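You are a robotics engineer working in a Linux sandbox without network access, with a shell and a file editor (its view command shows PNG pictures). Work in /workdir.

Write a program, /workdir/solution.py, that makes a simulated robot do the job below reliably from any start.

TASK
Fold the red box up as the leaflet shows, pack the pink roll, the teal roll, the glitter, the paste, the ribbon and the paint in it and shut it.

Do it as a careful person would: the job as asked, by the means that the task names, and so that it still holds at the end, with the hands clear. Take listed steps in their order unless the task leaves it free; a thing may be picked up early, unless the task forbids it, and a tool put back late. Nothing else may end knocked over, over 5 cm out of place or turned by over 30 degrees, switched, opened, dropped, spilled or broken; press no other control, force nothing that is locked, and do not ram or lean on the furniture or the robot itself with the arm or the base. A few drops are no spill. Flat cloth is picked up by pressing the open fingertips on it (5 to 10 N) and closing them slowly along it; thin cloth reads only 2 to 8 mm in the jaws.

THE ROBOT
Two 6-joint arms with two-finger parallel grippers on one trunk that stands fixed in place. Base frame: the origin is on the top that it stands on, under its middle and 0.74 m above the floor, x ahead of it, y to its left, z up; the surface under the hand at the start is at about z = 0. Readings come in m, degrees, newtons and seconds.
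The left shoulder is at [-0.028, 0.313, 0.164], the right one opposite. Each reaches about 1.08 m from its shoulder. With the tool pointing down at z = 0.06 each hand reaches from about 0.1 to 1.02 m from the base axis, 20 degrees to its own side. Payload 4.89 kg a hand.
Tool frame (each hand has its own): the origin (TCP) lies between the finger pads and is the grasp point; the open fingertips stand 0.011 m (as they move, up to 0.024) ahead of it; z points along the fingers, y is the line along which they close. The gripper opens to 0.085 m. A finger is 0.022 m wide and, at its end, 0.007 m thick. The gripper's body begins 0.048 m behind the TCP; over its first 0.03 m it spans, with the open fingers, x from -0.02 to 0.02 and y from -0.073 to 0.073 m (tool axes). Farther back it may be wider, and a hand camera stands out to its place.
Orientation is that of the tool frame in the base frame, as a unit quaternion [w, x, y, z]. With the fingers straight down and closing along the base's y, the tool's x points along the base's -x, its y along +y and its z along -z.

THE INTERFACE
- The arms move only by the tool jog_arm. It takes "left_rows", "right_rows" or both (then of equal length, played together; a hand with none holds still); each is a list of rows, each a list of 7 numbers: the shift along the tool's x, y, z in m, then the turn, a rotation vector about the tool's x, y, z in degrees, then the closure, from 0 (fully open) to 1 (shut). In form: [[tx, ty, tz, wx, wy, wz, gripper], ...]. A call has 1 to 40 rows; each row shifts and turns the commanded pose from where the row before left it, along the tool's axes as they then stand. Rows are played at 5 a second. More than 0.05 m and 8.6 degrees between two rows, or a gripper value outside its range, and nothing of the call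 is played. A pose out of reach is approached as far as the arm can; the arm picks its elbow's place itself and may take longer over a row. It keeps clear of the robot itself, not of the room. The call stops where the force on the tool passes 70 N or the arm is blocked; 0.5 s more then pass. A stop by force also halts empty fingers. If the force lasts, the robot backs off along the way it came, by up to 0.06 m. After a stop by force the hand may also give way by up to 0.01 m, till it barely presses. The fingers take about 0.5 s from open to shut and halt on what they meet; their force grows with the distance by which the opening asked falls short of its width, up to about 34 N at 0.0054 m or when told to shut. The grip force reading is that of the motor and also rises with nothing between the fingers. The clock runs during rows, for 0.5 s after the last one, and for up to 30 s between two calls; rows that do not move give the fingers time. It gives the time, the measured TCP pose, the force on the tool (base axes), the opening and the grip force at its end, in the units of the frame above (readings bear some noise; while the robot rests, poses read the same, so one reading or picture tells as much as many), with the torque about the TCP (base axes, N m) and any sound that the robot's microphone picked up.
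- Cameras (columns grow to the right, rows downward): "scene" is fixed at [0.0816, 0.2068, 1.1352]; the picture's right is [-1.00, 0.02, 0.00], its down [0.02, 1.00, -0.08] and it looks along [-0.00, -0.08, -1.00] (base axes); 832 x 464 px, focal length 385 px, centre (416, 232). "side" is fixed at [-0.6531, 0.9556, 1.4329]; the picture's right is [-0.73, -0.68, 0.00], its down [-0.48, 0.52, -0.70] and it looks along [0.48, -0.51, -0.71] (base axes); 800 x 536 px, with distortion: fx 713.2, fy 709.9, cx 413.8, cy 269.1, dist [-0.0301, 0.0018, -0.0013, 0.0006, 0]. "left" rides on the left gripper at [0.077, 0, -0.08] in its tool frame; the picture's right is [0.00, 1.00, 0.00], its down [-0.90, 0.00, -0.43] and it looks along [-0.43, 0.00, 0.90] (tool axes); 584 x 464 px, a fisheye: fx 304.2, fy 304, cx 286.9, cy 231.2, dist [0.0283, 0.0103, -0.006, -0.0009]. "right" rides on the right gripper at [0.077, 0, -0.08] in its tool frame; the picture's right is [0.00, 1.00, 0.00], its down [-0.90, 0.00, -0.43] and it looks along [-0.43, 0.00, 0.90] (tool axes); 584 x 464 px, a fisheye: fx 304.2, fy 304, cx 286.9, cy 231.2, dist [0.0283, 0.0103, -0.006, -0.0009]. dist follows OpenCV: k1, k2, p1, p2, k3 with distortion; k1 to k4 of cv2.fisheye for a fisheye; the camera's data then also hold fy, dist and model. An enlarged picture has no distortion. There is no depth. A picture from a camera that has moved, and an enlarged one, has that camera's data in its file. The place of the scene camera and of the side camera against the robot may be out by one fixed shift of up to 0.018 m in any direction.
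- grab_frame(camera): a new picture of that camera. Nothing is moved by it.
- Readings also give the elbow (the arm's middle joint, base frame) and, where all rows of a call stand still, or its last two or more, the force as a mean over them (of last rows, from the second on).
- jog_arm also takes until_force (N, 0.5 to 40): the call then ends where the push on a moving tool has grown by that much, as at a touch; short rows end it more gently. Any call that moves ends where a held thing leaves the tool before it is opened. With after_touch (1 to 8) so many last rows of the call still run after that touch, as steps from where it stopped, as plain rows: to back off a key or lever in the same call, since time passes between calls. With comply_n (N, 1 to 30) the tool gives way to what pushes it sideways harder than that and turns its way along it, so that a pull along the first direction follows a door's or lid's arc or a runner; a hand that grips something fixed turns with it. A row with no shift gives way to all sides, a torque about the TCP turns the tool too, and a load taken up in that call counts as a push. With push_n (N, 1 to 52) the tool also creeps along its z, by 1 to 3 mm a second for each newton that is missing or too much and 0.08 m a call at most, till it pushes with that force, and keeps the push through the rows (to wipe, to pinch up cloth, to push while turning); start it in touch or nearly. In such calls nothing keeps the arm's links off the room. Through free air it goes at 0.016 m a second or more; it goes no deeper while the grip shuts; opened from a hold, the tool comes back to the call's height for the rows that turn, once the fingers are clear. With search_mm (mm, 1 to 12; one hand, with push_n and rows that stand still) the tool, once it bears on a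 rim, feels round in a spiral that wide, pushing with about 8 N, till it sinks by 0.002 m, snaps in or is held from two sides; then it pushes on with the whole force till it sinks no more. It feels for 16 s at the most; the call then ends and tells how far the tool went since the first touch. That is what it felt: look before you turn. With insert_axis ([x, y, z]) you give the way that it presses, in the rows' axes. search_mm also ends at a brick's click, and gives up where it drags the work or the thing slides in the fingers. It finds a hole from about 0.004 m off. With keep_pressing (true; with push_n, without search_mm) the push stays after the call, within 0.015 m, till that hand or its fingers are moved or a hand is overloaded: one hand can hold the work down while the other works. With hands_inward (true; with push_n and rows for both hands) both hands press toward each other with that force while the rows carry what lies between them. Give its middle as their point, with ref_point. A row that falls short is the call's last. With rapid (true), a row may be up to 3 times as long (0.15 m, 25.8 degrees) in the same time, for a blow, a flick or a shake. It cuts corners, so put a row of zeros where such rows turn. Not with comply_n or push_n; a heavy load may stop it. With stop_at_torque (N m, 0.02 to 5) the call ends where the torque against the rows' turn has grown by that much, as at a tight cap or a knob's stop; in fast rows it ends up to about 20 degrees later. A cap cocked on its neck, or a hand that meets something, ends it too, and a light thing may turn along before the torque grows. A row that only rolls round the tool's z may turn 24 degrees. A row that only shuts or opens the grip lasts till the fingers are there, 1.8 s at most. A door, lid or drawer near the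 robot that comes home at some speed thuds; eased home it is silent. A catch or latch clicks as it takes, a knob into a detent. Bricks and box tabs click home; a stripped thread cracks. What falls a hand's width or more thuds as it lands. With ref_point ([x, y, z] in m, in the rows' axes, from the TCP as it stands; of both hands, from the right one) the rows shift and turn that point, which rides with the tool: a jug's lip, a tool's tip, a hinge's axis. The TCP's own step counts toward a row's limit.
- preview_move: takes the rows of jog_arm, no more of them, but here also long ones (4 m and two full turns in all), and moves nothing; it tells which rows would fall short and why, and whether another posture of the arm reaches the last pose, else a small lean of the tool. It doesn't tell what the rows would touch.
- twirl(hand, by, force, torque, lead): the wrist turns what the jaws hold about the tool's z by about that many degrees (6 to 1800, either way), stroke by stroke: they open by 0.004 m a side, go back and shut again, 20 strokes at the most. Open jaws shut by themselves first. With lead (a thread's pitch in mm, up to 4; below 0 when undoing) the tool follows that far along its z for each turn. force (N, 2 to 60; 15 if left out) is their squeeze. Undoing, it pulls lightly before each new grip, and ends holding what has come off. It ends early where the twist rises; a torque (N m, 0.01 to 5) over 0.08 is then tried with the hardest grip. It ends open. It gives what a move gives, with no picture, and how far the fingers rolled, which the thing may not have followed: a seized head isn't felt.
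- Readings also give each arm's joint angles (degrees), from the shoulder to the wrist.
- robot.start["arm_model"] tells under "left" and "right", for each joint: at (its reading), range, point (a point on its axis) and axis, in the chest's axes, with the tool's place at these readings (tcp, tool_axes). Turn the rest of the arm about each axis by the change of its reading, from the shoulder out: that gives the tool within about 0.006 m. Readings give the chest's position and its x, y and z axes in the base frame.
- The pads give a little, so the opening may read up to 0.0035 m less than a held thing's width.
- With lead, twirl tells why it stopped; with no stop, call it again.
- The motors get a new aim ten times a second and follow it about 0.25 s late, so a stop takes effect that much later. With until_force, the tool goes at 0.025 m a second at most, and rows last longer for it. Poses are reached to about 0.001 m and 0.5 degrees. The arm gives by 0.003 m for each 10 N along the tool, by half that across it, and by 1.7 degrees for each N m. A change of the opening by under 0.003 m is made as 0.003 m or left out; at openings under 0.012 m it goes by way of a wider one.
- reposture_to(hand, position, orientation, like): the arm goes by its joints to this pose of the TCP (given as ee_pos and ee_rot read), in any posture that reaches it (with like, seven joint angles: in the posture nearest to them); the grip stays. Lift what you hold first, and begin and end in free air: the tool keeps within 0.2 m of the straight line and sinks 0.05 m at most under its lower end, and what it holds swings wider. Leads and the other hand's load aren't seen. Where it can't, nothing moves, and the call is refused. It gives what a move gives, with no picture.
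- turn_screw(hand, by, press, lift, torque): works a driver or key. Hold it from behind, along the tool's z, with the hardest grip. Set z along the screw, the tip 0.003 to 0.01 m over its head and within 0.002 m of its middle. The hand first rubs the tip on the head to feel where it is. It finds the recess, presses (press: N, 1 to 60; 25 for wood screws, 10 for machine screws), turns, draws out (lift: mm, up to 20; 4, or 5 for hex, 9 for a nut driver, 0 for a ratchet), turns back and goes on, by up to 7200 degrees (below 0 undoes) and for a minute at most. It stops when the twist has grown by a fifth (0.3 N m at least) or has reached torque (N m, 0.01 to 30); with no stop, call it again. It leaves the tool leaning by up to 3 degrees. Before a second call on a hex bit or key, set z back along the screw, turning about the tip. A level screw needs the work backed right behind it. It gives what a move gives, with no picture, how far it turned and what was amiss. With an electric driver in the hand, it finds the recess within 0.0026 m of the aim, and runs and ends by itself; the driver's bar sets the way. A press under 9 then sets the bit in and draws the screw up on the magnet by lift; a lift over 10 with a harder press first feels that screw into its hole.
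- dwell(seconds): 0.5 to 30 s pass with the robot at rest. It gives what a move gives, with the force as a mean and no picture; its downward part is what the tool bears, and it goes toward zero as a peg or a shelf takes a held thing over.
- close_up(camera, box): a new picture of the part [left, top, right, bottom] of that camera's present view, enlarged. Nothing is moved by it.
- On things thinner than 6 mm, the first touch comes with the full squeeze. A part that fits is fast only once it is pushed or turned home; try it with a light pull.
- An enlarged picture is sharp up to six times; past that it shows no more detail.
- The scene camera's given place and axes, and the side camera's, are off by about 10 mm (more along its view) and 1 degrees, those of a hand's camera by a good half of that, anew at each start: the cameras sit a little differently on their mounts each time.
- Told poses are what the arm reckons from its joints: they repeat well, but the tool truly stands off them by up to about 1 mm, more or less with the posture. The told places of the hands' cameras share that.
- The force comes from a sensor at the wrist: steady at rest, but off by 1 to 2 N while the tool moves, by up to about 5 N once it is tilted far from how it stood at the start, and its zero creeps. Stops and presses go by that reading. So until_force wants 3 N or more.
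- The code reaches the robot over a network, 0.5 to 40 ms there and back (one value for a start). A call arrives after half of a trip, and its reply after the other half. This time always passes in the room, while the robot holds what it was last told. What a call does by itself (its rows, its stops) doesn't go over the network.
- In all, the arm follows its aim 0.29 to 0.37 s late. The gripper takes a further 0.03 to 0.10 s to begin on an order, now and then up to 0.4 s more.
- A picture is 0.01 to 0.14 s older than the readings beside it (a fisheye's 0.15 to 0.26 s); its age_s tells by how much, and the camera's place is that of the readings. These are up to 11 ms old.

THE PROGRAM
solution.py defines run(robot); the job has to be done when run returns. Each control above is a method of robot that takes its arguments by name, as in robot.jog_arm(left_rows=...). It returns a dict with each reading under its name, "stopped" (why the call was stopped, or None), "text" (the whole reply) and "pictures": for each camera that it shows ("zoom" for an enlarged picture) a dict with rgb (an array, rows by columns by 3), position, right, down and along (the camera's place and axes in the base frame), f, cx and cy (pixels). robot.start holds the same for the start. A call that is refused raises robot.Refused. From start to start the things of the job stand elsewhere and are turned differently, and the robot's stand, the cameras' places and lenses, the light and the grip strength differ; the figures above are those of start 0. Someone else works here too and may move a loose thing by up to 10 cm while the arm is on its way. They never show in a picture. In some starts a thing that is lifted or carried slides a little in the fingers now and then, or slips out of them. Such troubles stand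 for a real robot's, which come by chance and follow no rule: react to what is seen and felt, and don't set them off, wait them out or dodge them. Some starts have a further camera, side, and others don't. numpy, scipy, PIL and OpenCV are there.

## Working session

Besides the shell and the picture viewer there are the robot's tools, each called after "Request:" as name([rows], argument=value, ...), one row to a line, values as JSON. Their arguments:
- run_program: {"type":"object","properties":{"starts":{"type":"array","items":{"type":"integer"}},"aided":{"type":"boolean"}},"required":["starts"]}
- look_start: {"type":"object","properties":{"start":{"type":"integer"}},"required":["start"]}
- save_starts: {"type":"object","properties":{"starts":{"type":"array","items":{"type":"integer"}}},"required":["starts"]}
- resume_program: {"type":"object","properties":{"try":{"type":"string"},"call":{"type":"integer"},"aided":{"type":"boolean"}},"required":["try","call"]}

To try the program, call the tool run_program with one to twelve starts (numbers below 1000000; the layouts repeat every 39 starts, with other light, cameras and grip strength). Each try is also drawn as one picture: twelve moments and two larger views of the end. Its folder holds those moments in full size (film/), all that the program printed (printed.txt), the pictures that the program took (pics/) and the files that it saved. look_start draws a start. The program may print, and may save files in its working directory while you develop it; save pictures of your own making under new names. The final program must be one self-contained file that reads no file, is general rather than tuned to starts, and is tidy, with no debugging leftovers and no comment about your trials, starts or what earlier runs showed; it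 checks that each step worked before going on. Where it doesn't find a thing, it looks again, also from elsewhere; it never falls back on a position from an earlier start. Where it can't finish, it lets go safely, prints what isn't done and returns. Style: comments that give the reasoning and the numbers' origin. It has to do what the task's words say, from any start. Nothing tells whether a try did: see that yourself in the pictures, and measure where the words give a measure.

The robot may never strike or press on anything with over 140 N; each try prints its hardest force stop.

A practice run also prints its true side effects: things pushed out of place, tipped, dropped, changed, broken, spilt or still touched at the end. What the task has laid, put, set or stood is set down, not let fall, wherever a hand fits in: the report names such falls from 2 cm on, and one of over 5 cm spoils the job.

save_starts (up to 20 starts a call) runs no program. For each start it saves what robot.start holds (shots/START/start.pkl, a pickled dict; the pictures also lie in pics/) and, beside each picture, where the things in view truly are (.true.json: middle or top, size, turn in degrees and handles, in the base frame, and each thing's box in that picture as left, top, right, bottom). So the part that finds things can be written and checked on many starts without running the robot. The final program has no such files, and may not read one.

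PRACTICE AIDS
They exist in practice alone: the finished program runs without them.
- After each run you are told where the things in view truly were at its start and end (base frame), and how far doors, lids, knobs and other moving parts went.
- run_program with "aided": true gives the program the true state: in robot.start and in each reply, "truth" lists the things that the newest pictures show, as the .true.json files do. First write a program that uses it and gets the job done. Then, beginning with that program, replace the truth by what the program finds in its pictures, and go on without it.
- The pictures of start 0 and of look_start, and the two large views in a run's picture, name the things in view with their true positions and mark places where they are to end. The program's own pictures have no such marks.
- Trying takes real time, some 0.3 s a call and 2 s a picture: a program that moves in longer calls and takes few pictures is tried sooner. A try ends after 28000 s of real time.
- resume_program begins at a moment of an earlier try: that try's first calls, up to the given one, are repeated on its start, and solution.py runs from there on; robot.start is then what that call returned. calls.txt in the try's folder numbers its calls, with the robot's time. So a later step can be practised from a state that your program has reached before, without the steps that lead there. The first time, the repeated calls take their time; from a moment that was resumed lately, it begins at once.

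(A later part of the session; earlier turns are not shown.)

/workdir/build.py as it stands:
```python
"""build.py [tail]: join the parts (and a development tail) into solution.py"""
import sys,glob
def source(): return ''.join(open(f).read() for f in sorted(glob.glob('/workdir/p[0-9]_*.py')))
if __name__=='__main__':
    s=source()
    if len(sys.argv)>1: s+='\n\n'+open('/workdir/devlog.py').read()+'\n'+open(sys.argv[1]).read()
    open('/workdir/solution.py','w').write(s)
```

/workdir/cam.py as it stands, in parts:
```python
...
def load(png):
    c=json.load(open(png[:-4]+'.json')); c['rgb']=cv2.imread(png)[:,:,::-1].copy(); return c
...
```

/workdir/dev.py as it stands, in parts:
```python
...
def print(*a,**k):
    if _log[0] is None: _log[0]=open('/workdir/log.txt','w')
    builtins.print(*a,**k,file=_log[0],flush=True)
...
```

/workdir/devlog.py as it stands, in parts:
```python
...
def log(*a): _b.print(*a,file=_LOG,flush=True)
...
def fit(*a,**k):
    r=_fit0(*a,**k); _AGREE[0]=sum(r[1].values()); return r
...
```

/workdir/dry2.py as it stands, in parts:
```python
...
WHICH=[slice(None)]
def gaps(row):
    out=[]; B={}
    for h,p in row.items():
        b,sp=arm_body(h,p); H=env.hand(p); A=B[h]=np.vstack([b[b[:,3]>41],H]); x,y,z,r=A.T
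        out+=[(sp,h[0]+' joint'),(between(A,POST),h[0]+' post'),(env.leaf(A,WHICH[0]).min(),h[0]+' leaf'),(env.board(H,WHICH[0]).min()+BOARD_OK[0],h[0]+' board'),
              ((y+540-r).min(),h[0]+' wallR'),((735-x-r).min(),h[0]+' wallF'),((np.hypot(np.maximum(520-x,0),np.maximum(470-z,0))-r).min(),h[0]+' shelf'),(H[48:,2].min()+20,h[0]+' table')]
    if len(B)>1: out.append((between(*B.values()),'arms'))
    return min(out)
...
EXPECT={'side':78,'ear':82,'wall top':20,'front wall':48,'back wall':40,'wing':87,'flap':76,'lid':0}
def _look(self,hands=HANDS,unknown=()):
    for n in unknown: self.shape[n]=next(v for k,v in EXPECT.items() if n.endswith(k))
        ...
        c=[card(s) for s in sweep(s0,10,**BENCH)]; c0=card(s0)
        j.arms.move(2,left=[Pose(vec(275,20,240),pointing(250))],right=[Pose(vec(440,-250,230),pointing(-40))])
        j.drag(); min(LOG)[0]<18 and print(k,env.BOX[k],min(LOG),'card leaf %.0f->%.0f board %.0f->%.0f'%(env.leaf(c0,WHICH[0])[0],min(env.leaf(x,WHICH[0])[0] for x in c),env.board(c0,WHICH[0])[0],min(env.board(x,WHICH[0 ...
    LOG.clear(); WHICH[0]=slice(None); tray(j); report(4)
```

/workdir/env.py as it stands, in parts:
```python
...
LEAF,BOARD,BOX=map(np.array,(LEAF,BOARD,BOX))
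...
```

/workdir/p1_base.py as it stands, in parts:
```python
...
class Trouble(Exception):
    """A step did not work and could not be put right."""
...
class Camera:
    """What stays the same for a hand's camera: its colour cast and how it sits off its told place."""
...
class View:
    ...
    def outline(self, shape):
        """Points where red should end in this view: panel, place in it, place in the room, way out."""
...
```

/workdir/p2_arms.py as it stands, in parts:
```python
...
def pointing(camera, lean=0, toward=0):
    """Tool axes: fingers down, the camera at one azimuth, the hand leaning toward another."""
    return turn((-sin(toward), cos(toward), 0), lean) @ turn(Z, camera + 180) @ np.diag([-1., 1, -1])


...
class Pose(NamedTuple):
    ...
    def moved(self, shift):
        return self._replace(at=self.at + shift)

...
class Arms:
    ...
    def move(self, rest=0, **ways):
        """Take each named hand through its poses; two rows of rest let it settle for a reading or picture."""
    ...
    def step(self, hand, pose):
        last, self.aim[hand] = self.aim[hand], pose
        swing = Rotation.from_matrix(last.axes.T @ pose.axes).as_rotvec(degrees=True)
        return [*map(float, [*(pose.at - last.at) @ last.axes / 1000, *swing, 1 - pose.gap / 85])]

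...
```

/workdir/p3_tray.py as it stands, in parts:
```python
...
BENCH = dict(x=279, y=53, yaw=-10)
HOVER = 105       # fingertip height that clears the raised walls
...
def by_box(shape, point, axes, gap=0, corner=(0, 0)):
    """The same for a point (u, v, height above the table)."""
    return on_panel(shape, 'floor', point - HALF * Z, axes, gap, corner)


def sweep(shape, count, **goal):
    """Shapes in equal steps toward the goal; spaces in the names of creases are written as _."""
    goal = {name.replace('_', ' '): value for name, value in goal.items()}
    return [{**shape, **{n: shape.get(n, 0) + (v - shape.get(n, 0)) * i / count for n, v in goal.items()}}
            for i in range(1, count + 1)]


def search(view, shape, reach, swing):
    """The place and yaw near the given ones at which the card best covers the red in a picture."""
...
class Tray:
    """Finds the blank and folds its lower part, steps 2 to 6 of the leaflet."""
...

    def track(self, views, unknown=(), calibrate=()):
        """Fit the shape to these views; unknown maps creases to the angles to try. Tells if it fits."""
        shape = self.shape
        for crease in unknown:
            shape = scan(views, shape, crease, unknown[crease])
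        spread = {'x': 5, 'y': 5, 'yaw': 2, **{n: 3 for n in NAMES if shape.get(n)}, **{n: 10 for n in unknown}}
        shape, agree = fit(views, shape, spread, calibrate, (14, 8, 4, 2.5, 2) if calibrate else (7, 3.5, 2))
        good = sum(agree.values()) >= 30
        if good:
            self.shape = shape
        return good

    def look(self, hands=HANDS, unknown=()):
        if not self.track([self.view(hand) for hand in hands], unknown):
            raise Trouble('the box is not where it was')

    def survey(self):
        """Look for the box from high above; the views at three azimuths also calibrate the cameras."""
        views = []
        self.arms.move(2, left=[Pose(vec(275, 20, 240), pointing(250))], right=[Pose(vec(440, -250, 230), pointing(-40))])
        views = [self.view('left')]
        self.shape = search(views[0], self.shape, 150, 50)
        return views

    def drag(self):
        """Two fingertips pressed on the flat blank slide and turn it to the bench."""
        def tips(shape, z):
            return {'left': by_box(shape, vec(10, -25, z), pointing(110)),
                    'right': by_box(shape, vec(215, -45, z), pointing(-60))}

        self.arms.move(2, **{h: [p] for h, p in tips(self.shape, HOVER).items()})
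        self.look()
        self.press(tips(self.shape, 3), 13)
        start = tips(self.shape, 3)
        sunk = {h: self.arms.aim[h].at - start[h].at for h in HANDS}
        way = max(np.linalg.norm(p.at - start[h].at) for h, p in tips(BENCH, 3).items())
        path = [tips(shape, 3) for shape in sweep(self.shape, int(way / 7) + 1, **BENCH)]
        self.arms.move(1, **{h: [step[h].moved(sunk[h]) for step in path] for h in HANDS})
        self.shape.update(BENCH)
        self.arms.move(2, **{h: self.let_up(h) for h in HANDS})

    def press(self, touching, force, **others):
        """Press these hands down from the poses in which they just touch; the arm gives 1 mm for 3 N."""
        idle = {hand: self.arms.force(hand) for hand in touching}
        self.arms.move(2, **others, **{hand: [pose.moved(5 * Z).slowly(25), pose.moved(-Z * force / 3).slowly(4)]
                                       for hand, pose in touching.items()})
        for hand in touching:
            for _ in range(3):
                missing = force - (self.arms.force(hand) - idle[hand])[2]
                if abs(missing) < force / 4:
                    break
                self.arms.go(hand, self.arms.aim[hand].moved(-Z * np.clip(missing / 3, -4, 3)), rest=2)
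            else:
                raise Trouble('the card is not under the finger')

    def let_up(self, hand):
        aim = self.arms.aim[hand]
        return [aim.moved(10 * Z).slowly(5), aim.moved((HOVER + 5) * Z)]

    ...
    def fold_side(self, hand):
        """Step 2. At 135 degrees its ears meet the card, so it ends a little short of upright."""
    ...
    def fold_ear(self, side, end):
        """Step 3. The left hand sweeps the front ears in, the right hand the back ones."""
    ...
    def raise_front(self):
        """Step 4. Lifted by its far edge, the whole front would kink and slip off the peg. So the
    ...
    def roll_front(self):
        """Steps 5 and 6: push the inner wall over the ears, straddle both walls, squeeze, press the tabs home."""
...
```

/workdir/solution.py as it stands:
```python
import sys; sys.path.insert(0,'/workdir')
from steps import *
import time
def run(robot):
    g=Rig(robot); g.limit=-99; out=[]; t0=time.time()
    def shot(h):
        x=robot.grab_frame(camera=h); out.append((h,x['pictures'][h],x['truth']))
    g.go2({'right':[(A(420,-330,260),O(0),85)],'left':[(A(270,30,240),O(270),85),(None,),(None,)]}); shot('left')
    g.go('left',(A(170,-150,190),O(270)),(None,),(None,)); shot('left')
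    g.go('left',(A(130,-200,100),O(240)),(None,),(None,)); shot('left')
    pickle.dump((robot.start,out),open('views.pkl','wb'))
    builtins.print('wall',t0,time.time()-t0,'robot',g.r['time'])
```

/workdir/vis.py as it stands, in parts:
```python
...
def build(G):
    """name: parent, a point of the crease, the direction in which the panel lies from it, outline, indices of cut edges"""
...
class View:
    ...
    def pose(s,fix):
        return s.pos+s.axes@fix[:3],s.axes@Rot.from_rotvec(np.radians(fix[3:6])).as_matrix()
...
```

```bash
cd /workdir; cat > /tmp/o.py <<'E'
import sys; sys.path.insert(0,'/workdir')
from dry2 import *
rng=np.random.default_rng(0); res=[]
KS=[17,35,16,11,5,31,23,10,1,12,9,28,38]
def ev(q,floor):
    lu,lv,lc,ll,ru,rv,rc,rl=q; w=(99,)
    for k in KS:
        WHICH[0]=slice(k,k+1)
        for s in(dict(zip(('x','y','yaw'),env.BOX[k])),BENCH):
            for z in(3,105):
                w=min(w,gaps({'left':by_box(s,vec(lu,lv,z),pointing(lc,ll,90)),'right':by_box(s,vec(ru,rv,z),pointing(rc,rl,-45))})+(k,))
                if w[0]<floor: return w
    return w
best=0
for i in range(900):
    q=(rng.choice([10,25,40]),rng.choice([-50,-30,-10]),rng.choice([90,120,150,210,240,270]),rng.choice([0]),rng.choice([215,235]),rng.choice([-60,-45]),rng.choice([-90,-60,-30,0]),rng.choice([0,10,15]))
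    w=ev(q,max(10,best-5))
    if w[0]>=max(10,best-5): best=max(best,w[0]); res.append((round(w[0]),w[1:],tuple(map(int,q))))
for r in sorted(set(res),reverse=True)[:10]: print(r)
E
python3 /tmp/o.py
```

```text
(14, ('l post', 1), (25, -50, 120, 0, 235, -45, -60, 15))
(14, ('l post', 1), (25, -50, 120, 0, 235, -45, -60, 0))
(14, ('l post', 1), (25, -50, 120, 0, 235, -60, 0, 10))
(14, ('l post', 1), (25, -50, 120, 0, 215, -45, -60, 10))
(14, ('l post', 1), (25, -50, 120, 0, 215, -45, -90, 0))
(14, ('l post', 1), (25, -50, 120, 0, 215, -60, -30, 15))
(14, ('l post', 1), (25, -50, 120, 0, 215, -60, -60, 15))
(14, ('l post', 1), (25, -50, 120, 0, 215, -60, -60, 0))
(13, ('l post', 11), (10, -30, 270, 0, 235, -45, 0, 10))
(13, ('l post', 11), (10, -30, 270, 0, 235, -45, 0, 0))
```

```bash
cd /workdir; python3 - <<'E'
s=open('p3_tray.py').read()
a=s.index("    def survey(self):"); b=s.index("    def press(self")
s=s[:a]+'''    def survey(self):
        """Look for the box from high above, if need be from further places. Gives the view."""
        for at, camera in ((vec(270, 20, 240), 250), (vec(230, -60, 270), 200), (vec(250, 110, 290), 100)):
            self.arms.move(2, left=[Pose(at, pointing(camera), 85)], right=[Pose(vec(450, -260, 240), pointing(-40))])
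            view, known = self.view('left'), self.shape
            self.shape = search(view, known, 150, 50)
            if self.track([view], reaches=(14, 8, 4, 2.5)):
                return view
            self.shape = known
        raise Trouble('the box is not to be seen')

    def drag(self):
        """Two fingertips pressed on the flat blank slide and turn it to the bench."""
        def tips(shape, z):
            return {'left': by_box(shape, vec(25, -50, z), pointing(120)),
                    'right': by_box(shape, vec(225, -50, z + 1), pointing(-60, 10, -45))}

        # Views of the still flat card from different sides show how the cameras sit on their mounts.
        views = [self.survey()]
        self.arms.move(2, **{hand: [pose] for hand, pose in tips(self.shape, HOVER).items()})
        if not self.track(views + [self.view(hand) for hand in HANDS], (), list(self.cameras.values()), (14, 8, 4, 2.5, 2)):
            raise Trouble('the box is not where it was')
        start = tips(self.shape, 3)
        self.press(start, 13)
        sunk = {hand: self.arms.aim[hand].at - start[hand].at for hand in HANDS}
        way = max(np.linalg.norm(pose.at - start[hand].at) for hand, pose in tips(BENCH, 3).items())
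        path = [tips(shape, 3) for shape in sweep(self.shape, int(way / 6) + 1, **BENCH)]
        self.arms.move(1, **{hand: [step[hand].moved(sunk[hand]) for step in path] for hand in HANDS})
        self.arms.move(2, **{hand: self.let_up(hand) for hand in HANDS})
        self.shape.update(BENCH)
        self.look(reaches=(16, 8, 4, 2))

'''+s[b:]
s=s.replace("def track(self, views, unknown=(), calibrate=()):","def track(self, views, unknown=(), calibrate=(), reaches=(7, 3.5, 2)):").replace("calibrate, (14, 8, 4, 2.5, 2) if calibrate else (7, 3.5, 2))","calibrate, reaches)")
s=s.replace("def look(self, hands=HANDS, unknown=()):\n        if not self.track([self.view(hand) for hand in hands], unknown):","def look(self, hands=HANDS, unknown=(), **how):\n        if not self.track([self.view(hand) for hand in hands], unknown, **how):")
open('p3_tray.py','w').write(s)
s=open('dry2.py').read()
s=s.replace("def _look(self,hands=HANDS,unknown=()):","Tray.view=lambda *a:None; Tray.track=lambda *a,**k:True; search=lambda v,s,*a:s\ndef _look(self,hands=HANDS,unknown=(),**k):")
s=s.replace("        j.arms.move(2,left=[Pose(vec(275,20,240),pointing(250))],right=[Pose(vec(440,-250,230),pointing(-40))])\n","")
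open('dry2.py','w').write(s)
E
python3 dry2.py
cat > /tmp/t.py <<'E'
import sys,time,pickle,glob; sys.path.insert(0,'/workdir')
import build; exec(build.source())
for f in sorted(glob.glob('/workdir/runs/031_*/views.pkl')):
    st,vs=pickle.load(open(f,'rb')); c=Camera(st['pictures']['left']); v=View(vs[0][1],c); t=time.time()
    s=search(v,dict(x=200,y=50,yaw=0),150,50); t1=time.time()-t; s2,n=fit([v],s,dict(x=5,y=5,yaw=2),(),(14,8,4,2.5))
    b=[t for t in vs[0][2] if t['name']=='red box'][0]
    s3,n3=fit([v,View(vs[1][1],c),View(vs[2][1],c)],s2,dict(x=5,y=5,yaw=2),[c],(14,8,4,2.5,2))
    print(f[14:25],*[np.round([q['x']-b['centre'][0]*1000,q['y']-b['centre'][1]*1000,q['yaw']-b['yaw']-90],1) for q in(s,s2,s3)],sum(n.values()),len(v.outline(s2)[0]),sum(n3.values()),np.round(c.mount,1),'%.1fs'%t1)
E
python3 /tmp/t.py
```

```text
1 [154.  68. -15.] (14, 'l post', 'drag', 535, 12) card leaf 77->58 board 21->19
6 [185.  76.  -5.] (13, 'l shelf', 'survey', 515, 13) card leaf 18->17 board 44->29
15 [151.  84. -13.] (17, 'l post', 'drag', 535, 13) card leaf 33->20 board 45->36
35 [160.  96.  -3.] (15, 'l leaf', 'drag', 539, 37) card leaf 1->4 board 60->26
   fold_side [(14, 'l leaf', 612), (15, 'l leaf', 607), (17, 'l leaf', 612), (23, 'r board', 612)] guard 27
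   fold_ear [(11, 'arms', 634), (14, 'r leaf', 633), (15, 'r leaf', 633), (17, 'l post', 634)] guard 4
   raise_front [(22, 'l post', 645), (22, 'l post', 646), (22, 'l post', 646), (22, 'l post', 659)] guard 21
   roll_front [(26, 'arms', 672), (29, 'r table', 674), (29, 'r table', 677), (29, 'r table', 680)] guard 25
031_start0/ [ 1. -2.  0.] [ 1.8 -1.3  0.9] [-3.8  4.1  0.6] 169 332 631 [ 7.3  3.2 -2.5 -0.5  0.   0.4] 0.3s
031_start10 [ 1.  1. -1.] [-0.9  0.6 -0.4] [-3.5  4.2  0.4] 270 332 661 [ 1.7  5.3  2.7  0.1  0.2 -0.7] 0.3s
031_start11 [ 2. -4.  0.] [-0.7 -4.1  0.4] [-5.   1.9  0.4] 201 332 570 [ 8.9  5.7 -1.2 -0.1 -0.4 -0.2] 0.4s
031_start12 [ 6. -2. -1.] [ 6.2 -1.6 -0.4] [-0.1  3.8 -0.2] 172 332 651 [ 3.   1.1  7.  -0.3  0.1 -0.3] 0.4s
031_start2/ [-5.  7.  0.] [-4.8  3.9  0.3] [-1.2  1.7  0.3] 190 332 637 [-2.8  1.1  1.8  0.7 -0.2 -0.1] 0.4s
031_start3/ [-11.   0.  -1.] [-11.    2.3  -0.2] [-0.2  3.5 -0.2] 82 332 568 [  1.2   5.4 -10.4  -0.2  -0.5  -0.2] 0.4s
031_start4/ [ 5. -7. -1.] [ 5.1 -6.9 -0.2] [-6.3  0.1 -0.6] 274 332 613 [10.6  3.1  3.9 -0.4  0.   0.3] 0.4s
031_start5/ [ -1. -13.   1.] [  1.3 -11.2   0.6] [-4.1 -1.9  0.3] 247 332 583 [ 4.2  3.9  3.3 -0.6  0.1  0.3] 0.3s
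031_start6/ [-1. -4.  1.] [-2.4 -2.6  0.1] [-2.8  6.1 -0.3] 247 332 637 [ 2.1  8.8  0.9  0.1 -0.1  0.4] 0.5s
031_start7/ [  5. -14.   1.] [  3.6 -12.1   0.1] [-2.9  0.  -0.5] 213 332 602 [ 4.1  4.6  8.7 -0.6  0.   0.6] 0.4s
031_start8/ [-10. -12.   6.] [-5.8  4.9 -0.1] [-2.  -2.1 -0.3] 87 332 570 [  3.5  -7.1 -15.1  -0.9   0.    0.2] 0.6s
031_start9/ [ 9. -3.  0.] [ 8.3 -4.1 -0.2] [-2.8  1.4 -0.2] 272 332 671 [ 5.6  1.   3.6 -0.5  0.7  0.2] 0.3s
```

```bash
cd /workdir; cat > t1.py <<'E'
def run(robot):
    j=Tray(robot)
    try:
        j.drag()
        for h in HANDS: j.fold_side(h)
        for e,s in(('front','left'),('front','right'),('back','right'),('back','left')): j.fold_ear(s,e)
        j.raise_front(); j.roll_front()
    except Trouble as t:
        log('TROUBLE',t); print('TROUBLE',t); j.view('left'); j.view('right')
E
python3 build.py t1.py
```

```text
(no output)
```

Request:
run_program(starts=[35,17,9,8], aided=true)

```text
start 35: the program ran to its end; ended at 103 s after 55 calls; force stops 0; side effects: none; picture: runs/032_start35/film.png
truly, at the start (base frame, m): red box middle [0.16, 0.096, 0.002], turned -93.0 degrees; roll middle [0.047, -0.147, 0.017], turned -88.0 degrees; red box inside top [0.162, 0.096, 0.003], turned -93.0 degrees; roll middle [0.049, -0.223, 0.017], turned -88.0 degrees; glitter middle [0.119, -0.145, 0.018], turned -88.0 degrees; paste middle [0.121, -0.221, 0.018], turned -88.0 degrees; ribbon middle [0.191, -0.142, 0.017], turned -88.0 degrees; paint middle [0.193, -0.218, 0.017], turned -88.0 degrees; red box right lid wing middle [0.347, -0.015, 0.002], turned to 0.0 degrees (shut 90.0, open 0.0); red box lid flap middle [0.436, 0.082, 0.002], turned to 0.0 degrees (shut 90.0, open 0.0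); red box lid middle [0.349, 0.086, 0.002], turned to 0.0 degrees (shut 90.0, open 0.0); red box right back ear middle [0.251, -0.021, 0.002], turned to 0.0 degrees (shut 90.0, open 0.0); red box back wall middle [0.257, 0.091, 0.002], turned to -0.0 degrees (shut 90.0, open 0.0); red box left lid wing middle [0.358, 0.187, 0.002], turned to 0.0 degrees (shut 90.0, open 0.0); red box right side middle [0.154, -0.016, 0.002], turned to -0.0 degrees (shut 90.0, open 0.0); red box left back ear middle [0.263, 0.203, 0.002], turned to 0.0 degrees (shut 90.0, open 0.0)
truly, at the end (base frame, m): red box middle [0.272, 0.052, 0.002], turned -96.0 degrees; roll middle [0.047, -0.147, 0.017], turned -88.0 degrees; red box inside top [0.273, 0.052, 0.003], turned -96.0 degrees; roll middle [0.049, -0.223, 0.017], turned -88.0 degrees; glitter middle [0.119, -0.145, 0.018], turned -88.0 degrees; paste middle [0.121, -0.221, 0.018], turned -88.0 degrees; ribbon middle [0.191, -0.142, 0.017], turned -88.0 degrees; paint middle [0.193, -0.218, 0.017], turned -88.0 degrees; red box right front ear middle [0.162, -0.048, 0.002], turned to 0.0 degrees (shut 90.0, open 0.0); red box right side middle [0.259, -0.059, 0.002], turned to 0.1 degrees (shut 90.0, open 0.0); red box front wall middle [0.175, 0.063, 0.002], turned to 0.0 degrees (shut 90.0, open 0.0); red box back wall middle [0.368, 0.041, 0.002], turned to 0.1 degrees (shut 90.0, open 0.0); red box left back ear middle [0.378, 0.135, 0.026], turned to -0.2 degrees (shut 90.0, open 0.0); red box wall top middle [0.146, 0.066, 0.002], turned to -0.0 degrees (shut 90.0, open 0.0); red box inner wall middle [0.118, 0.07, 0.002], turned to -0.0 degrees (shut 90.0, open 0.0); red box left side middle [0.282, 0.146, 0.026],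 turned to 72.8 degrees (shut 90.0, open 0.0)
truly, parts that move: red box right lid wing turns from 90 (shut) to 0 (open) degrees: 0 at the start, 0 to 0.5 on the way, 0.5 at the end; red box lid flap turns from 90 (shut) to 0 (open) degrees: 0 at the start, 0 to 0.3 on the way, 0.3 at the end; red box lid turns from 90 (shut) to 0 (open) degrees: 0 at the start, -0.1 to 0 on the way, -0.1 at the end; red box right back ear turns from 90 (shut) to 0 (open) degrees: 0 at the start, 0 to 0.2 on the way, 0.2 at the end; red box back wall turns from 90 (shut) to 0 (open) degrees: -0 at the start, -0 to 0.1 on the way, 0.1 at the end; red box left lid wing turns from 90 (shut) to 0 (open) degrees: 0 at the start, 0 to 0 on the way, 0 at the end; red box right side turns from 90 (shut) to 0 (open) degrees: -0 at the start, -0 to 0.2 on the way, 0.1 at the end; red box left back ear turns from 90 (shut) to 0 (open) degrees: 0 at the start, -0.2 to 0.3 on the way, -0.2 at the end
TROUBLE there is no room for the arms

start 17: the program ran to its end; ended at 87 s after 47 calls; force stops 0; side effects: none; picture: runs/032_start17/film.png
truly, at the start (base frame, m): red box middle [0.15, 0.068, 0.002], turned -77.0 degrees; roll middle [0.051, -0.143, 0.017], turned -94.0 degrees; red box inside top [0.151, 0.068, 0.003], turned -77.0 degrees; roll middle [0.045, -0.218, 0.017], turned -94.0 degrees; glitter middle [0.123, -0.148, 0.018], turned -94.0 degrees; paste middle [0.117, -0.224, 0.018], turned -94.0 degrees; ribbon middle [0.195, -0.154, 0.017], turned -94.0 degrees; paint middle [0.189, -0.23, 0.017], turned -94.0 degrees; crimper leaflet middle [0.634, -0.15, 0.633], turned -90.0 degrees; red box right lid wing middle [0.36, 0.013, 0.002],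 turned to 0.0 degrees (shut 90.0, open 0.0); red box right back ear middle [0.269, -0.019, 0.002], turned to 0.0 degrees (shut 90.0, open 0.0); board of kit goods middle [0.12, -0.186, 0.004], turned -94.0 degrees; red box lid middle [0.334, 0.111, 0.002], turned to 0.0 degrees (shut 90.0, open 0.0); red box lid flap middle [0.419, 0.131, 0.002], turned to 0.0 degrees (shut 90.0, open 0.0); red box back wall middle [0.244, 0.09, 0.002], turned to -0.0 degrees (shut 90.0, open 0.0); red box right side middle [0.175, -0.041, 0.002], turned to -0.0 degrees (shut 90.0, open 0.0)
truly, at the end (base frame, m): red box middle [0.269, 0.049, 0.002], turned -94.0 degrees; roll middle [0.051, -0.143, 0.017], turned -94.0 degrees; red box inside top [0.271, 0.049, 0.003], turned -94.0 degrees; roll middle [0.045, -0.218, 0.017], turned -94.0 degrees; glitter middle [0.123, -0.148, 0.018], turned -94.0 degrees; paste middle [0.117, -0.224, 0.018], turned -94.0 degrees; ribbon middle [0.195, -0.154, 0.017], turned -94.0 degrees; paint middle [0.189, -0.23, 0.017], turned -94.0 degrees; red box left front ear middle [0.181, 0.169, 0.002], turned to 0.0 degrees (shut 90.0, open 0.0); red box left side middle [0.278, 0.161, 0.002], turned to 0.1 degrees (shut 90.0, open 0.0); red box front wall middle [0.172, 0.057, 0.002], turned to 0.1 degrees (shut 90.0, open 0.0); red box wall top middle [0.143, 0.059, 0.002], turned to 0.0 degrees (shut 90.0, open 0.0); red box right back ear middle [0.359, -0.05, 0.026], turned to -1.2 degrees (shut 90.0, open 0.0); red box back wall middle [0.366, 0.042, 0.002], turned to 0.0 degrees (shut 90.0, open 0.0); red box right side middle [0.262, -0.042, 0.027], turned to 77.7 degrees (shut 90.0, open 0.0); red box inner wall middle [0.115, 0.061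, 0.002], turned to -0.0 degrees (shut 90.0, open 0.0)
truly, parts that move: red box right lid wing turns from 90 (shut) to 0 (open) degrees: 0 at the start, 0 to 0.2 on the way, 0.2 at the end; red box right back ear turns from 90 (shut) to 0 (open) degrees: 0 at the start, -2.5 to 0.2 on the way, -1.2 at the end; red box lid turns from 90 (shut) to 0 (open) degrees: 0 at the start, -0.1 to 0 on the way, -0.1 at the end; red box lid flap turns from 90 (shut) to 0 (open) degrees: 0 at the start, 0 to 0.2 on the way, 0.2 at the end; red box back wall turns from 90 (shut) to 0 (open) degrees: -0 at the start, -0 to 0.1 on the way, 0 at the end; red box right side turns from 90 (shut) to 0 (open) degrees: -0 at the start, -0 to 135.7 on the way, 77.7 at the end; red box left back ear turns from 90 (shut) to 0 (open) degrees: 0 at the start, 0 to 0.3 on the way, 0.3 at the end; red box left lid wing turns from 90 (shut) to 0 (open) degrees: 0 at the start, 0 to 0 on the way, 0 at the end
TROUBLE there is no room for the arms

start 9: the program ran to its end; ended at 223 s after 105 calls; force stops 0; side effects: none; picture: runs/032_start9/film.png
truly, at the start (base frame, m): red box middle [0.18, 0.064, 0.002], turned -90.0 degrees; roll middle [0.077, -0.133, 0.017], turned -99.0 degrees; red box inside top [0.181, 0.064, 0.003], turned -90.0 degrees; roll middle [0.066, -0.209, 0.017], turned -99.0 degrees; glitter middle [0.149, -0.144, 0.018], turned -99.0 degrees; paste middle [0.137, -0.219, 0.018], turned -99.0 degrees; ribbon middle [0.22, -0.155, 0.017], turned -99.0 degrees; paint middle [0.208, -0.23, 0.017], turned -99.0 degrees; crimper leaflet middle [0.634, -0.15, 0.633], turned -90.0 degrees; red box right lid wing middle [0.371, -0.039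, 0.002], turned to 0.0 degrees (shut 90.0, open 0.0); red box right back ear middle [0.276, -0.049, 0.002], turned to 0.0 degrees (shut 90.0, open 0.0); red box lid middle [0.369, 0.063, 0.002], turned to 0.0 degrees (shut 90.0, open 0.0); red box lid flap middle [0.456, 0.062, 0.002], turned to 0.0 degrees (shut 90.0, open 0.0); board of kit goods middle [0.143, -0.182, 0.004], turned -99.0 degrees; red box back wall middle [0.277, 0.063, 0.002], turned to -0.0 degrees (shut 90.0, open 0.0); red box right side middle [0.179, -0.048, 0.002], turned to -0.0 degrees (shut 90.0, open 0.0)
truly, at the end (base frame, m): red box middle [0.279, 0.051, 0.002], turned -97.0 degrees; roll middle [0.077, -0.133, 0.017], turned -99.0 degrees; red box inside top [0.28, 0.05, 0.003], turned -97.0 degrees; roll middle [0.066, -0.209, 0.017], turned -99.0 degrees; glitter middle [0.149, -0.144, 0.018], turned -99.0 degrees; paste middle [0.137, -0.219, 0.018], turned -99.0 degrees; ribbon middle [0.22, -0.155, 0.017], turned -99.0 degrees; paint middle [0.208, -0.23, 0.017], turned -99.0 degrees; red box inner wall middle [0.19, 0.062, 0.075], turned to 7.6 degrees (shut 90.0, open 0.0); red box left back ear middle [0.36, 0.105, 0.032], turned to 79.3 degrees (shut 90.0, open 0.0); red box left side middle [0.29, 0.142, 0.027], turned to 77.8 degrees (shut 90.0, open 0.0); red box right back ear middle [0.343, -0.022, 0.033], turned to 81.0 degrees (shut 90.0, open 0.0); red box wall top middle [0.181, 0.063, 0.048], turned to 44.0 degrees (shut 90.0, open 0.0); red box back wall middle [0.375, 0.039, 0.002], turned to 0.0 degrees (shut 90.0, open 0.0); red box left front ear middle [0.215, 0.123, 0.033], turned to 82.9 degrees (shut 90.0, open 0.0); red box front wall middle [0.194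, 0.061, 0.023], turned to 57.3 degrees (shut 90.0, open 0.0)
truly, parts that move: red box right lid wing turns from 90 (shut) to 0 (open) degrees: 0 at the start, 0 to 0.2 on the way, 0.2 at the end; red box right back ear turns from 90 (shut) to 0 (open) degrees: 0 at the start, -1.5 to 143 on the way, 81 at the end; red box lid turns from 90 (shut) to 0 (open) degrees: 0 at the start, -0.2 to 0 on the way, -0.2 at the end; red box lid flap turns from 90 (shut) to 0 (open) degrees: 0 at the start, 0 to 0.2 on the way, 0.2 at the end; red box back wall turns from 90 (shut) to 0 (open) degrees: -0 at the start, -0 to 0.3 on the way, 0 at the end; red box right side turns from 90 (shut) to 0 (open) degrees: -0 at the start, -0 to 135.1 on the way, 77.4 at the end; red box left back ear turns from 90 (shut) to 0 (open) degrees: 0 at the start, -3.4 to 140.1 on the way, 79.3 at the end; red box left lid wing turns from 90 (shut) to 0 (open) degrees: 0 at the start, 0 to 0.4 on the way, 0.4 at the end

start 8: the program ran to its end; ended at 91 s after 50 calls; force stops 1, the hardest at 70 N; side effects: kit box left front ear is still touched; picture: runs/032_start8/film.png
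truly, at the start (base frame, m): red box middle [0.183, 0.095, 0.002], turned -92.0 degrees; roll middle [0.07, -0.147, 0.017], turned -86.0 degrees; red box inside top [0.185, 0.095, 0.003], turned -92.0 degrees; roll middle [0.076, -0.222, 0.017], turned -86.0 degrees; glitter middle [0.142, -0.141, 0.018], turned -86.0 degrees; paste middle [0.148, -0.217, 0.018], turned -86.0 degrees; ribbon middle [0.214, -0.136, 0.017], turned -86.0 degrees; paint middle [0.22, -0.212, 0.017], turned -86.0 degrees; red box right lid wing middle [0.371, -0.013, 0.002], turned to 0.0 degrees (shut 90.0, open 0.0); red box lid middle [0.372, 0.088, 0.002], turned to 0.0 degrees (shut 90.0, open 0.0); red box lid flap middle [0.459, 0.084, 0.002], turned to 0.0 degrees (shut 90.0, open 0.0); red box right back ear middle [0.275, -0.021, 0.002], turned to 0.0 degrees (shut 90.0, open 0.0); red box back wall middle [0.28, 0.091, 0.002], turned to -0.0 degrees (shut 90.0, open 0.0); red box left lid wing middle [0.379, 0.189, 0.002], turned to 0.0 degrees (shut 90.0, open 0.0); crimper leaflet middle [0.634, -0.15, 0.633], turned -90.0 degrees; red box right side middle [0.179, -0.017, 0.002], turned to -0.0 degrees (shut 90.0, open 0.0)
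truly, at the end (base frame, m): red box middle [0.273, 0.055, 0.006], turned -97.0 degrees; roll middle [0.07, -0.147, 0.017], turned -86.0 degrees; red box inside top [0.275, 0.054, 0.007], turned -97.0 degrees; roll middle [0.076, -0.222, 0.017], turned -86.0 degrees; glitter middle [0.142, -0.141, 0.018], turned -86.0 degrees; paste middle [0.148, -0.217, 0.018], turned -86.0 degrees; ribbon middle [0.214, -0.136, 0.017], turned -86.0 degrees; paint middle [0.22, -0.212, 0.017], turned -86.0 degrees; red box left front ear middle [0.189, 0.177, 0.002], turned to 0.3 degrees (shut 90.0, open 0.0); red box back wall middle [0.37, 0.044, 0.006], turned to -0.0 degrees (shut 90.0, open 0.0); red box right back ear middle [0.359, -0.047, 0.035], turned to -0.1 degrees (shut 90.0, open 0.0); red box left side middle [0.286, 0.166, 0.002], turned to 2.5 degrees (shut 90.0, open 0.0); red box right side middle [0.262, -0.036, 0.035], turned to 76.5 degrees (shut 90.0, open 0.0); red box front wall middle [0.176, 0.066, 0.005], turned to 0.4 degrees (shut 90.0, open 0.0); red box wall top middle [0.148, 0.069, 0.005], turned to -0.0 degrees (shut 90.0, open 0.0); red box inner wall middle [0.119, 0.072, 0.005], turned to -0.0 degrees (shut 90.0, open 0.0)
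truly, parts that move: red box right lid wing turns from 90 (shut) to 0 (open) degrees: 0 at the start, 0 to 0.1 on the way, 0.1 at the end; red box lid turns from 90 (shut) to 0 (open) degrees: 0 at the start, -0.1 to 0 on the way, -0.1 at the end; red box lid flap turns from 90 (shut) to 0 (open) degrees: 0 at the start, 0 to 0.3 on the way, 0.3 at the end; red box right back ear turns from 90 (shut) to 0 (open) degrees: 0 at the start, -0.1 to 0.3 on the way, -0.1 at the end; red box back wall turns from 90 (shut) to 0 (open) degrees: -0 at the start, -0 to 0.2 on the way, -0 at the end; red box left lid wing turns from 90 (shut) to 0 (open) degrees: 0 at the start, 0 to 0 on the way, 0 at the end; red box right side turns from 90 (shut) to 0 (open) degrees: -0 at the start, -0 to 134 on the way, 76.5 at the end; red box left back ear turns from 90 (shut) to 0 (open) degrees: 0 at the start, 0 to 0.2 on the way, 0.2 at the end
TROUBLE an arm was stopped: stopped in row 6 (left hand): the force on the tool passed its limit at 70 N (the readings are from after the stop); the commanded pose is now the measured one
```

```bash
cd /workdir; ls -d runs/032*; for f in runs/032*/log.txt; do echo $f; grep -E 'LOOK|STOP|TROUBLE|heard' $f | cut -c1-230; done
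```

```text
runs/032_start17
runs/032_start35
runs/032_start8
runs/032_start9
runs/032_start17/log.txt
  #2 LOOK survey:518 ok 47 171.3 76.6 13.0 [150 68 13] 
  #5 LOOK drag:532 ok 669 148.3 67.5 13.0 [150 68 13] 
  #10 LOOK drag:542 ok 440 266.4 50.3 -6.2 [268 51 -6] 
  #13 LOOK fold_side:607 ok 279 267.1 50.4 -6.2 [268 51 -6] 
  #26 LOOK fold_side:616 ok 131 266.2 48.7 -5.1 [269 49 -5] Ls=-0[0]
  #30 LOOK fold_side:607 ok 389 266.6 48.6 -5.1 [268 49 -5] Ls=1[0]
  #41 LOOK fold_side:616 ok 120 266.4 48.3 -4.6 [269 49 -4] Ls=-1[0] Rs=78[78]
  #45 LOOK fold_ear:633 ok 290 268.3 49.0 -4.6 [269 49 -4] Ls=-0[0] Rs=77[78]
TROUBLE there is no room for the arms
runs/032_start35/log.txt
  #2 LOOK survey:518 ok 168 166.8 94.0 -2.7 [160 96 -3] 
  #5 LOOK drag:532 ok 660 158.9 96.5 -2.8 [160 96 -3] 
  #10 LOOK drag:542 ok 442 268.8 53.3 -8.0 [270 53 -8] 
  #13 LOOK fold_side:607 ok 253 269.6 53.9 -8.2 [270 53 -8] 
  #26 LOOK fold_side:616 ok 80 270.8 52.3 -6.7 [271 51 -7] Ls=76[77]
  #30 LOOK fold_side:607 ok 317 269.8 52.7 -6.8 [271 51 -7] Ls=77[77]
  #40 LOOK fold_side:616 ok 180 270.3 53.5 -6.3 [271 52 -6] Ls=77[77] Rs=0[0]
  #44 LOOK fold_ear:633 ok 239 270.5 52.2 -6.3 [271 52 -6] Ls=76[77] Rs=1[0]
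  #49 LOOK fold_ear:637 ok 80 270.7 52.3 -6.4 [272 52 -6] Ls=76[73] Rs=-0[0] Lf=0[77]
  #53 LOOK fold_ear:633 ok 209 270.9 52.3 -6.5 [272 52 -6] Ls=71[73] Rs=-0[0]
TROUBLE there is no room for the arms
runs/032_start8/log.txt
  #2 LOOK survey:518 ok 70 177.0 88.6 1.0 [183 95 -2] 
  #5 LOOK drag:532 ok 669 183.3 93.9 -2.1 [183 95 -2] 
  #10 LOOK drag:542 ok 429 273.3 53.7 -8.5 [273 55 -9] 
  #13 LOOK fold_side:607 ok 287 273.7 54.9 -8.7 [273 55 -9] 
  #26 LOOK fold_side:616 ok 124 274.8 52.3 -7.1 [274 53 -7] Ls=7[7]
  #30 LOOK fold_side:607 ok 356 273.6 51.2 -7.1 [273 53 -7] Ls=13[7]
  #43 LOOK fold_side:616 ok 98 274.2 51.1 -6.5 [274 54 -7] Ls=13[7] Rs=77[77]
  #47 LOOK fold_ear:633 ok 261 274.3 54.0 -6.5 [274 54 -7] Ls=8[7] Rs=76[77]
#48 91s press:547 l(-104.2 113.8 4.1) F(-1.5 -0.2 5.2) w0.0 | r(56.0 -14.9 46.4) F(0.3 0.1 1.8) w0.0 left_ee_pos: [0.1886, 0.1783, 0.0272] / left_ee_rot: [-0.08, 0.743, 0.661, -0.07] / left_wrist_force: [-1.5, 0.0, 5.2] / STOP sto
TROUBLE an arm was stopped: stopped in row 6 (left hand): the force on the tool passed its limit at 70 N (the readings are from after the stop); the commanded pose is now the measured one
runs/032_start9/log.txt
  #2 LOOK survey:518 ok 276 186.7 57.5 -0.2 [180 64 0] 
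  #5 LOOK drag:532 ok 688 179.6 62.8 -0.3 [180 64 0] 
  #10 LOOK drag:542 ok 447 273.8 49.1 -8.4 [274 50 -8] 
  #13 LOOK fold_side:607 ok 288 274.6 50.6 -8.4 [274 50 -8] 
  #23 LOOK fold_side:616 ok 78 274.5 48.9 -7.5 [274 49 -8] Ls=77[78]
  #27 LOOK fold_side:607 ok 347 273.4 48.1 -7.5 [274 49 -8] Ls=77[78]
  #39 LOOK fold_side:616 ok 105 273.7 48.6 -7.2 [275 49 -7] Ls=76[78] Rs=77[78]
  #43 LOOK fold_ear:633 ok 256 275.1 48.5 -7.2 [275 49 -7] Ls=76[78] Rs=79[78]
  #48 LOOK fold_ear:637 ok 62 275.7 48.9 -7.3 [276 50 -7] Ls=76[74] Rs=76[77] Lf=0[77]
  #52 LOOK fold_ear:633 ok 174 275.9 49.7 -6.8 [275 50 -7] Ls=71[74] Rs=76[77] Lf=0[77]
  #57 LOOK fold_ear:637 ok 80 276.5 49.9 -7.4 [277 51 -7] Ls=71[74] Rs=71[72] Rf=97[79] Lf=0[76]
  #61 LOOK fold_ear:633 ok 258 275.6 49.8 -7.3 [276 51 -7] Ls=73[74] Rs=70[72] Rf=94[79] Lf=0[76]
  #67 LOOK fold_ear:637 ok 123 275.5 50.3 -7.5 [276 51 -7] Ls=72[74] Rs=70[71] Rb=10[81] Rf=105[79] Lf=0[76]
  #71 LOOK fold_ear:633 ok 244 275.2 49.7 -7.3 [276 51 -7] Ls=72[74] Rs=70[71] Rb=10[81] Rf=106[79] Lf=0[76]
  #76 LOOK fold_ear:637 ok 117 275.5 50.6 -7.5 [277 50 -7] Ls=72[73] Rs=69[71] Rb=10[81] Lb=93[79] Rf=106[79] Lf=0[76]
  #80 LOOK raise_front:645 ok 137 276.5 51.2 -7.1 [276 50 -7] Ls=72[73] Rs=70[71] Rb=9[81] Lb=90[79] Rf=94 Lf=0[76]
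  #90 LOOK raise_front:650 ok 50 279.4 51.4 -6.7 [280 51 -7] Ls=72[73] Rs=73[71] Rb=9[81] Lb=90[79] Rf=94 Lf=0[76] T=13[8] I=1[6]
  #94 LOOK raise_front:663 ok 66 278.7 50.5 -7.2 [280 51 -7] Ls=71[72] Rs=69[71] Rb=9[81] Lb=90[79] Rf=94 Lf=0[77] F=51 T=-17[11] I=30[8]
  #104 LOOK roll_front:686 ok 108 280.0 52.0 -7.6 [279 51 -7] Ls=79[78] Rs=82[77] Rb=10[81] Lb=92[79] Rf=90 Lf=90[83] F=93[58] T=84 I=96[8]
```

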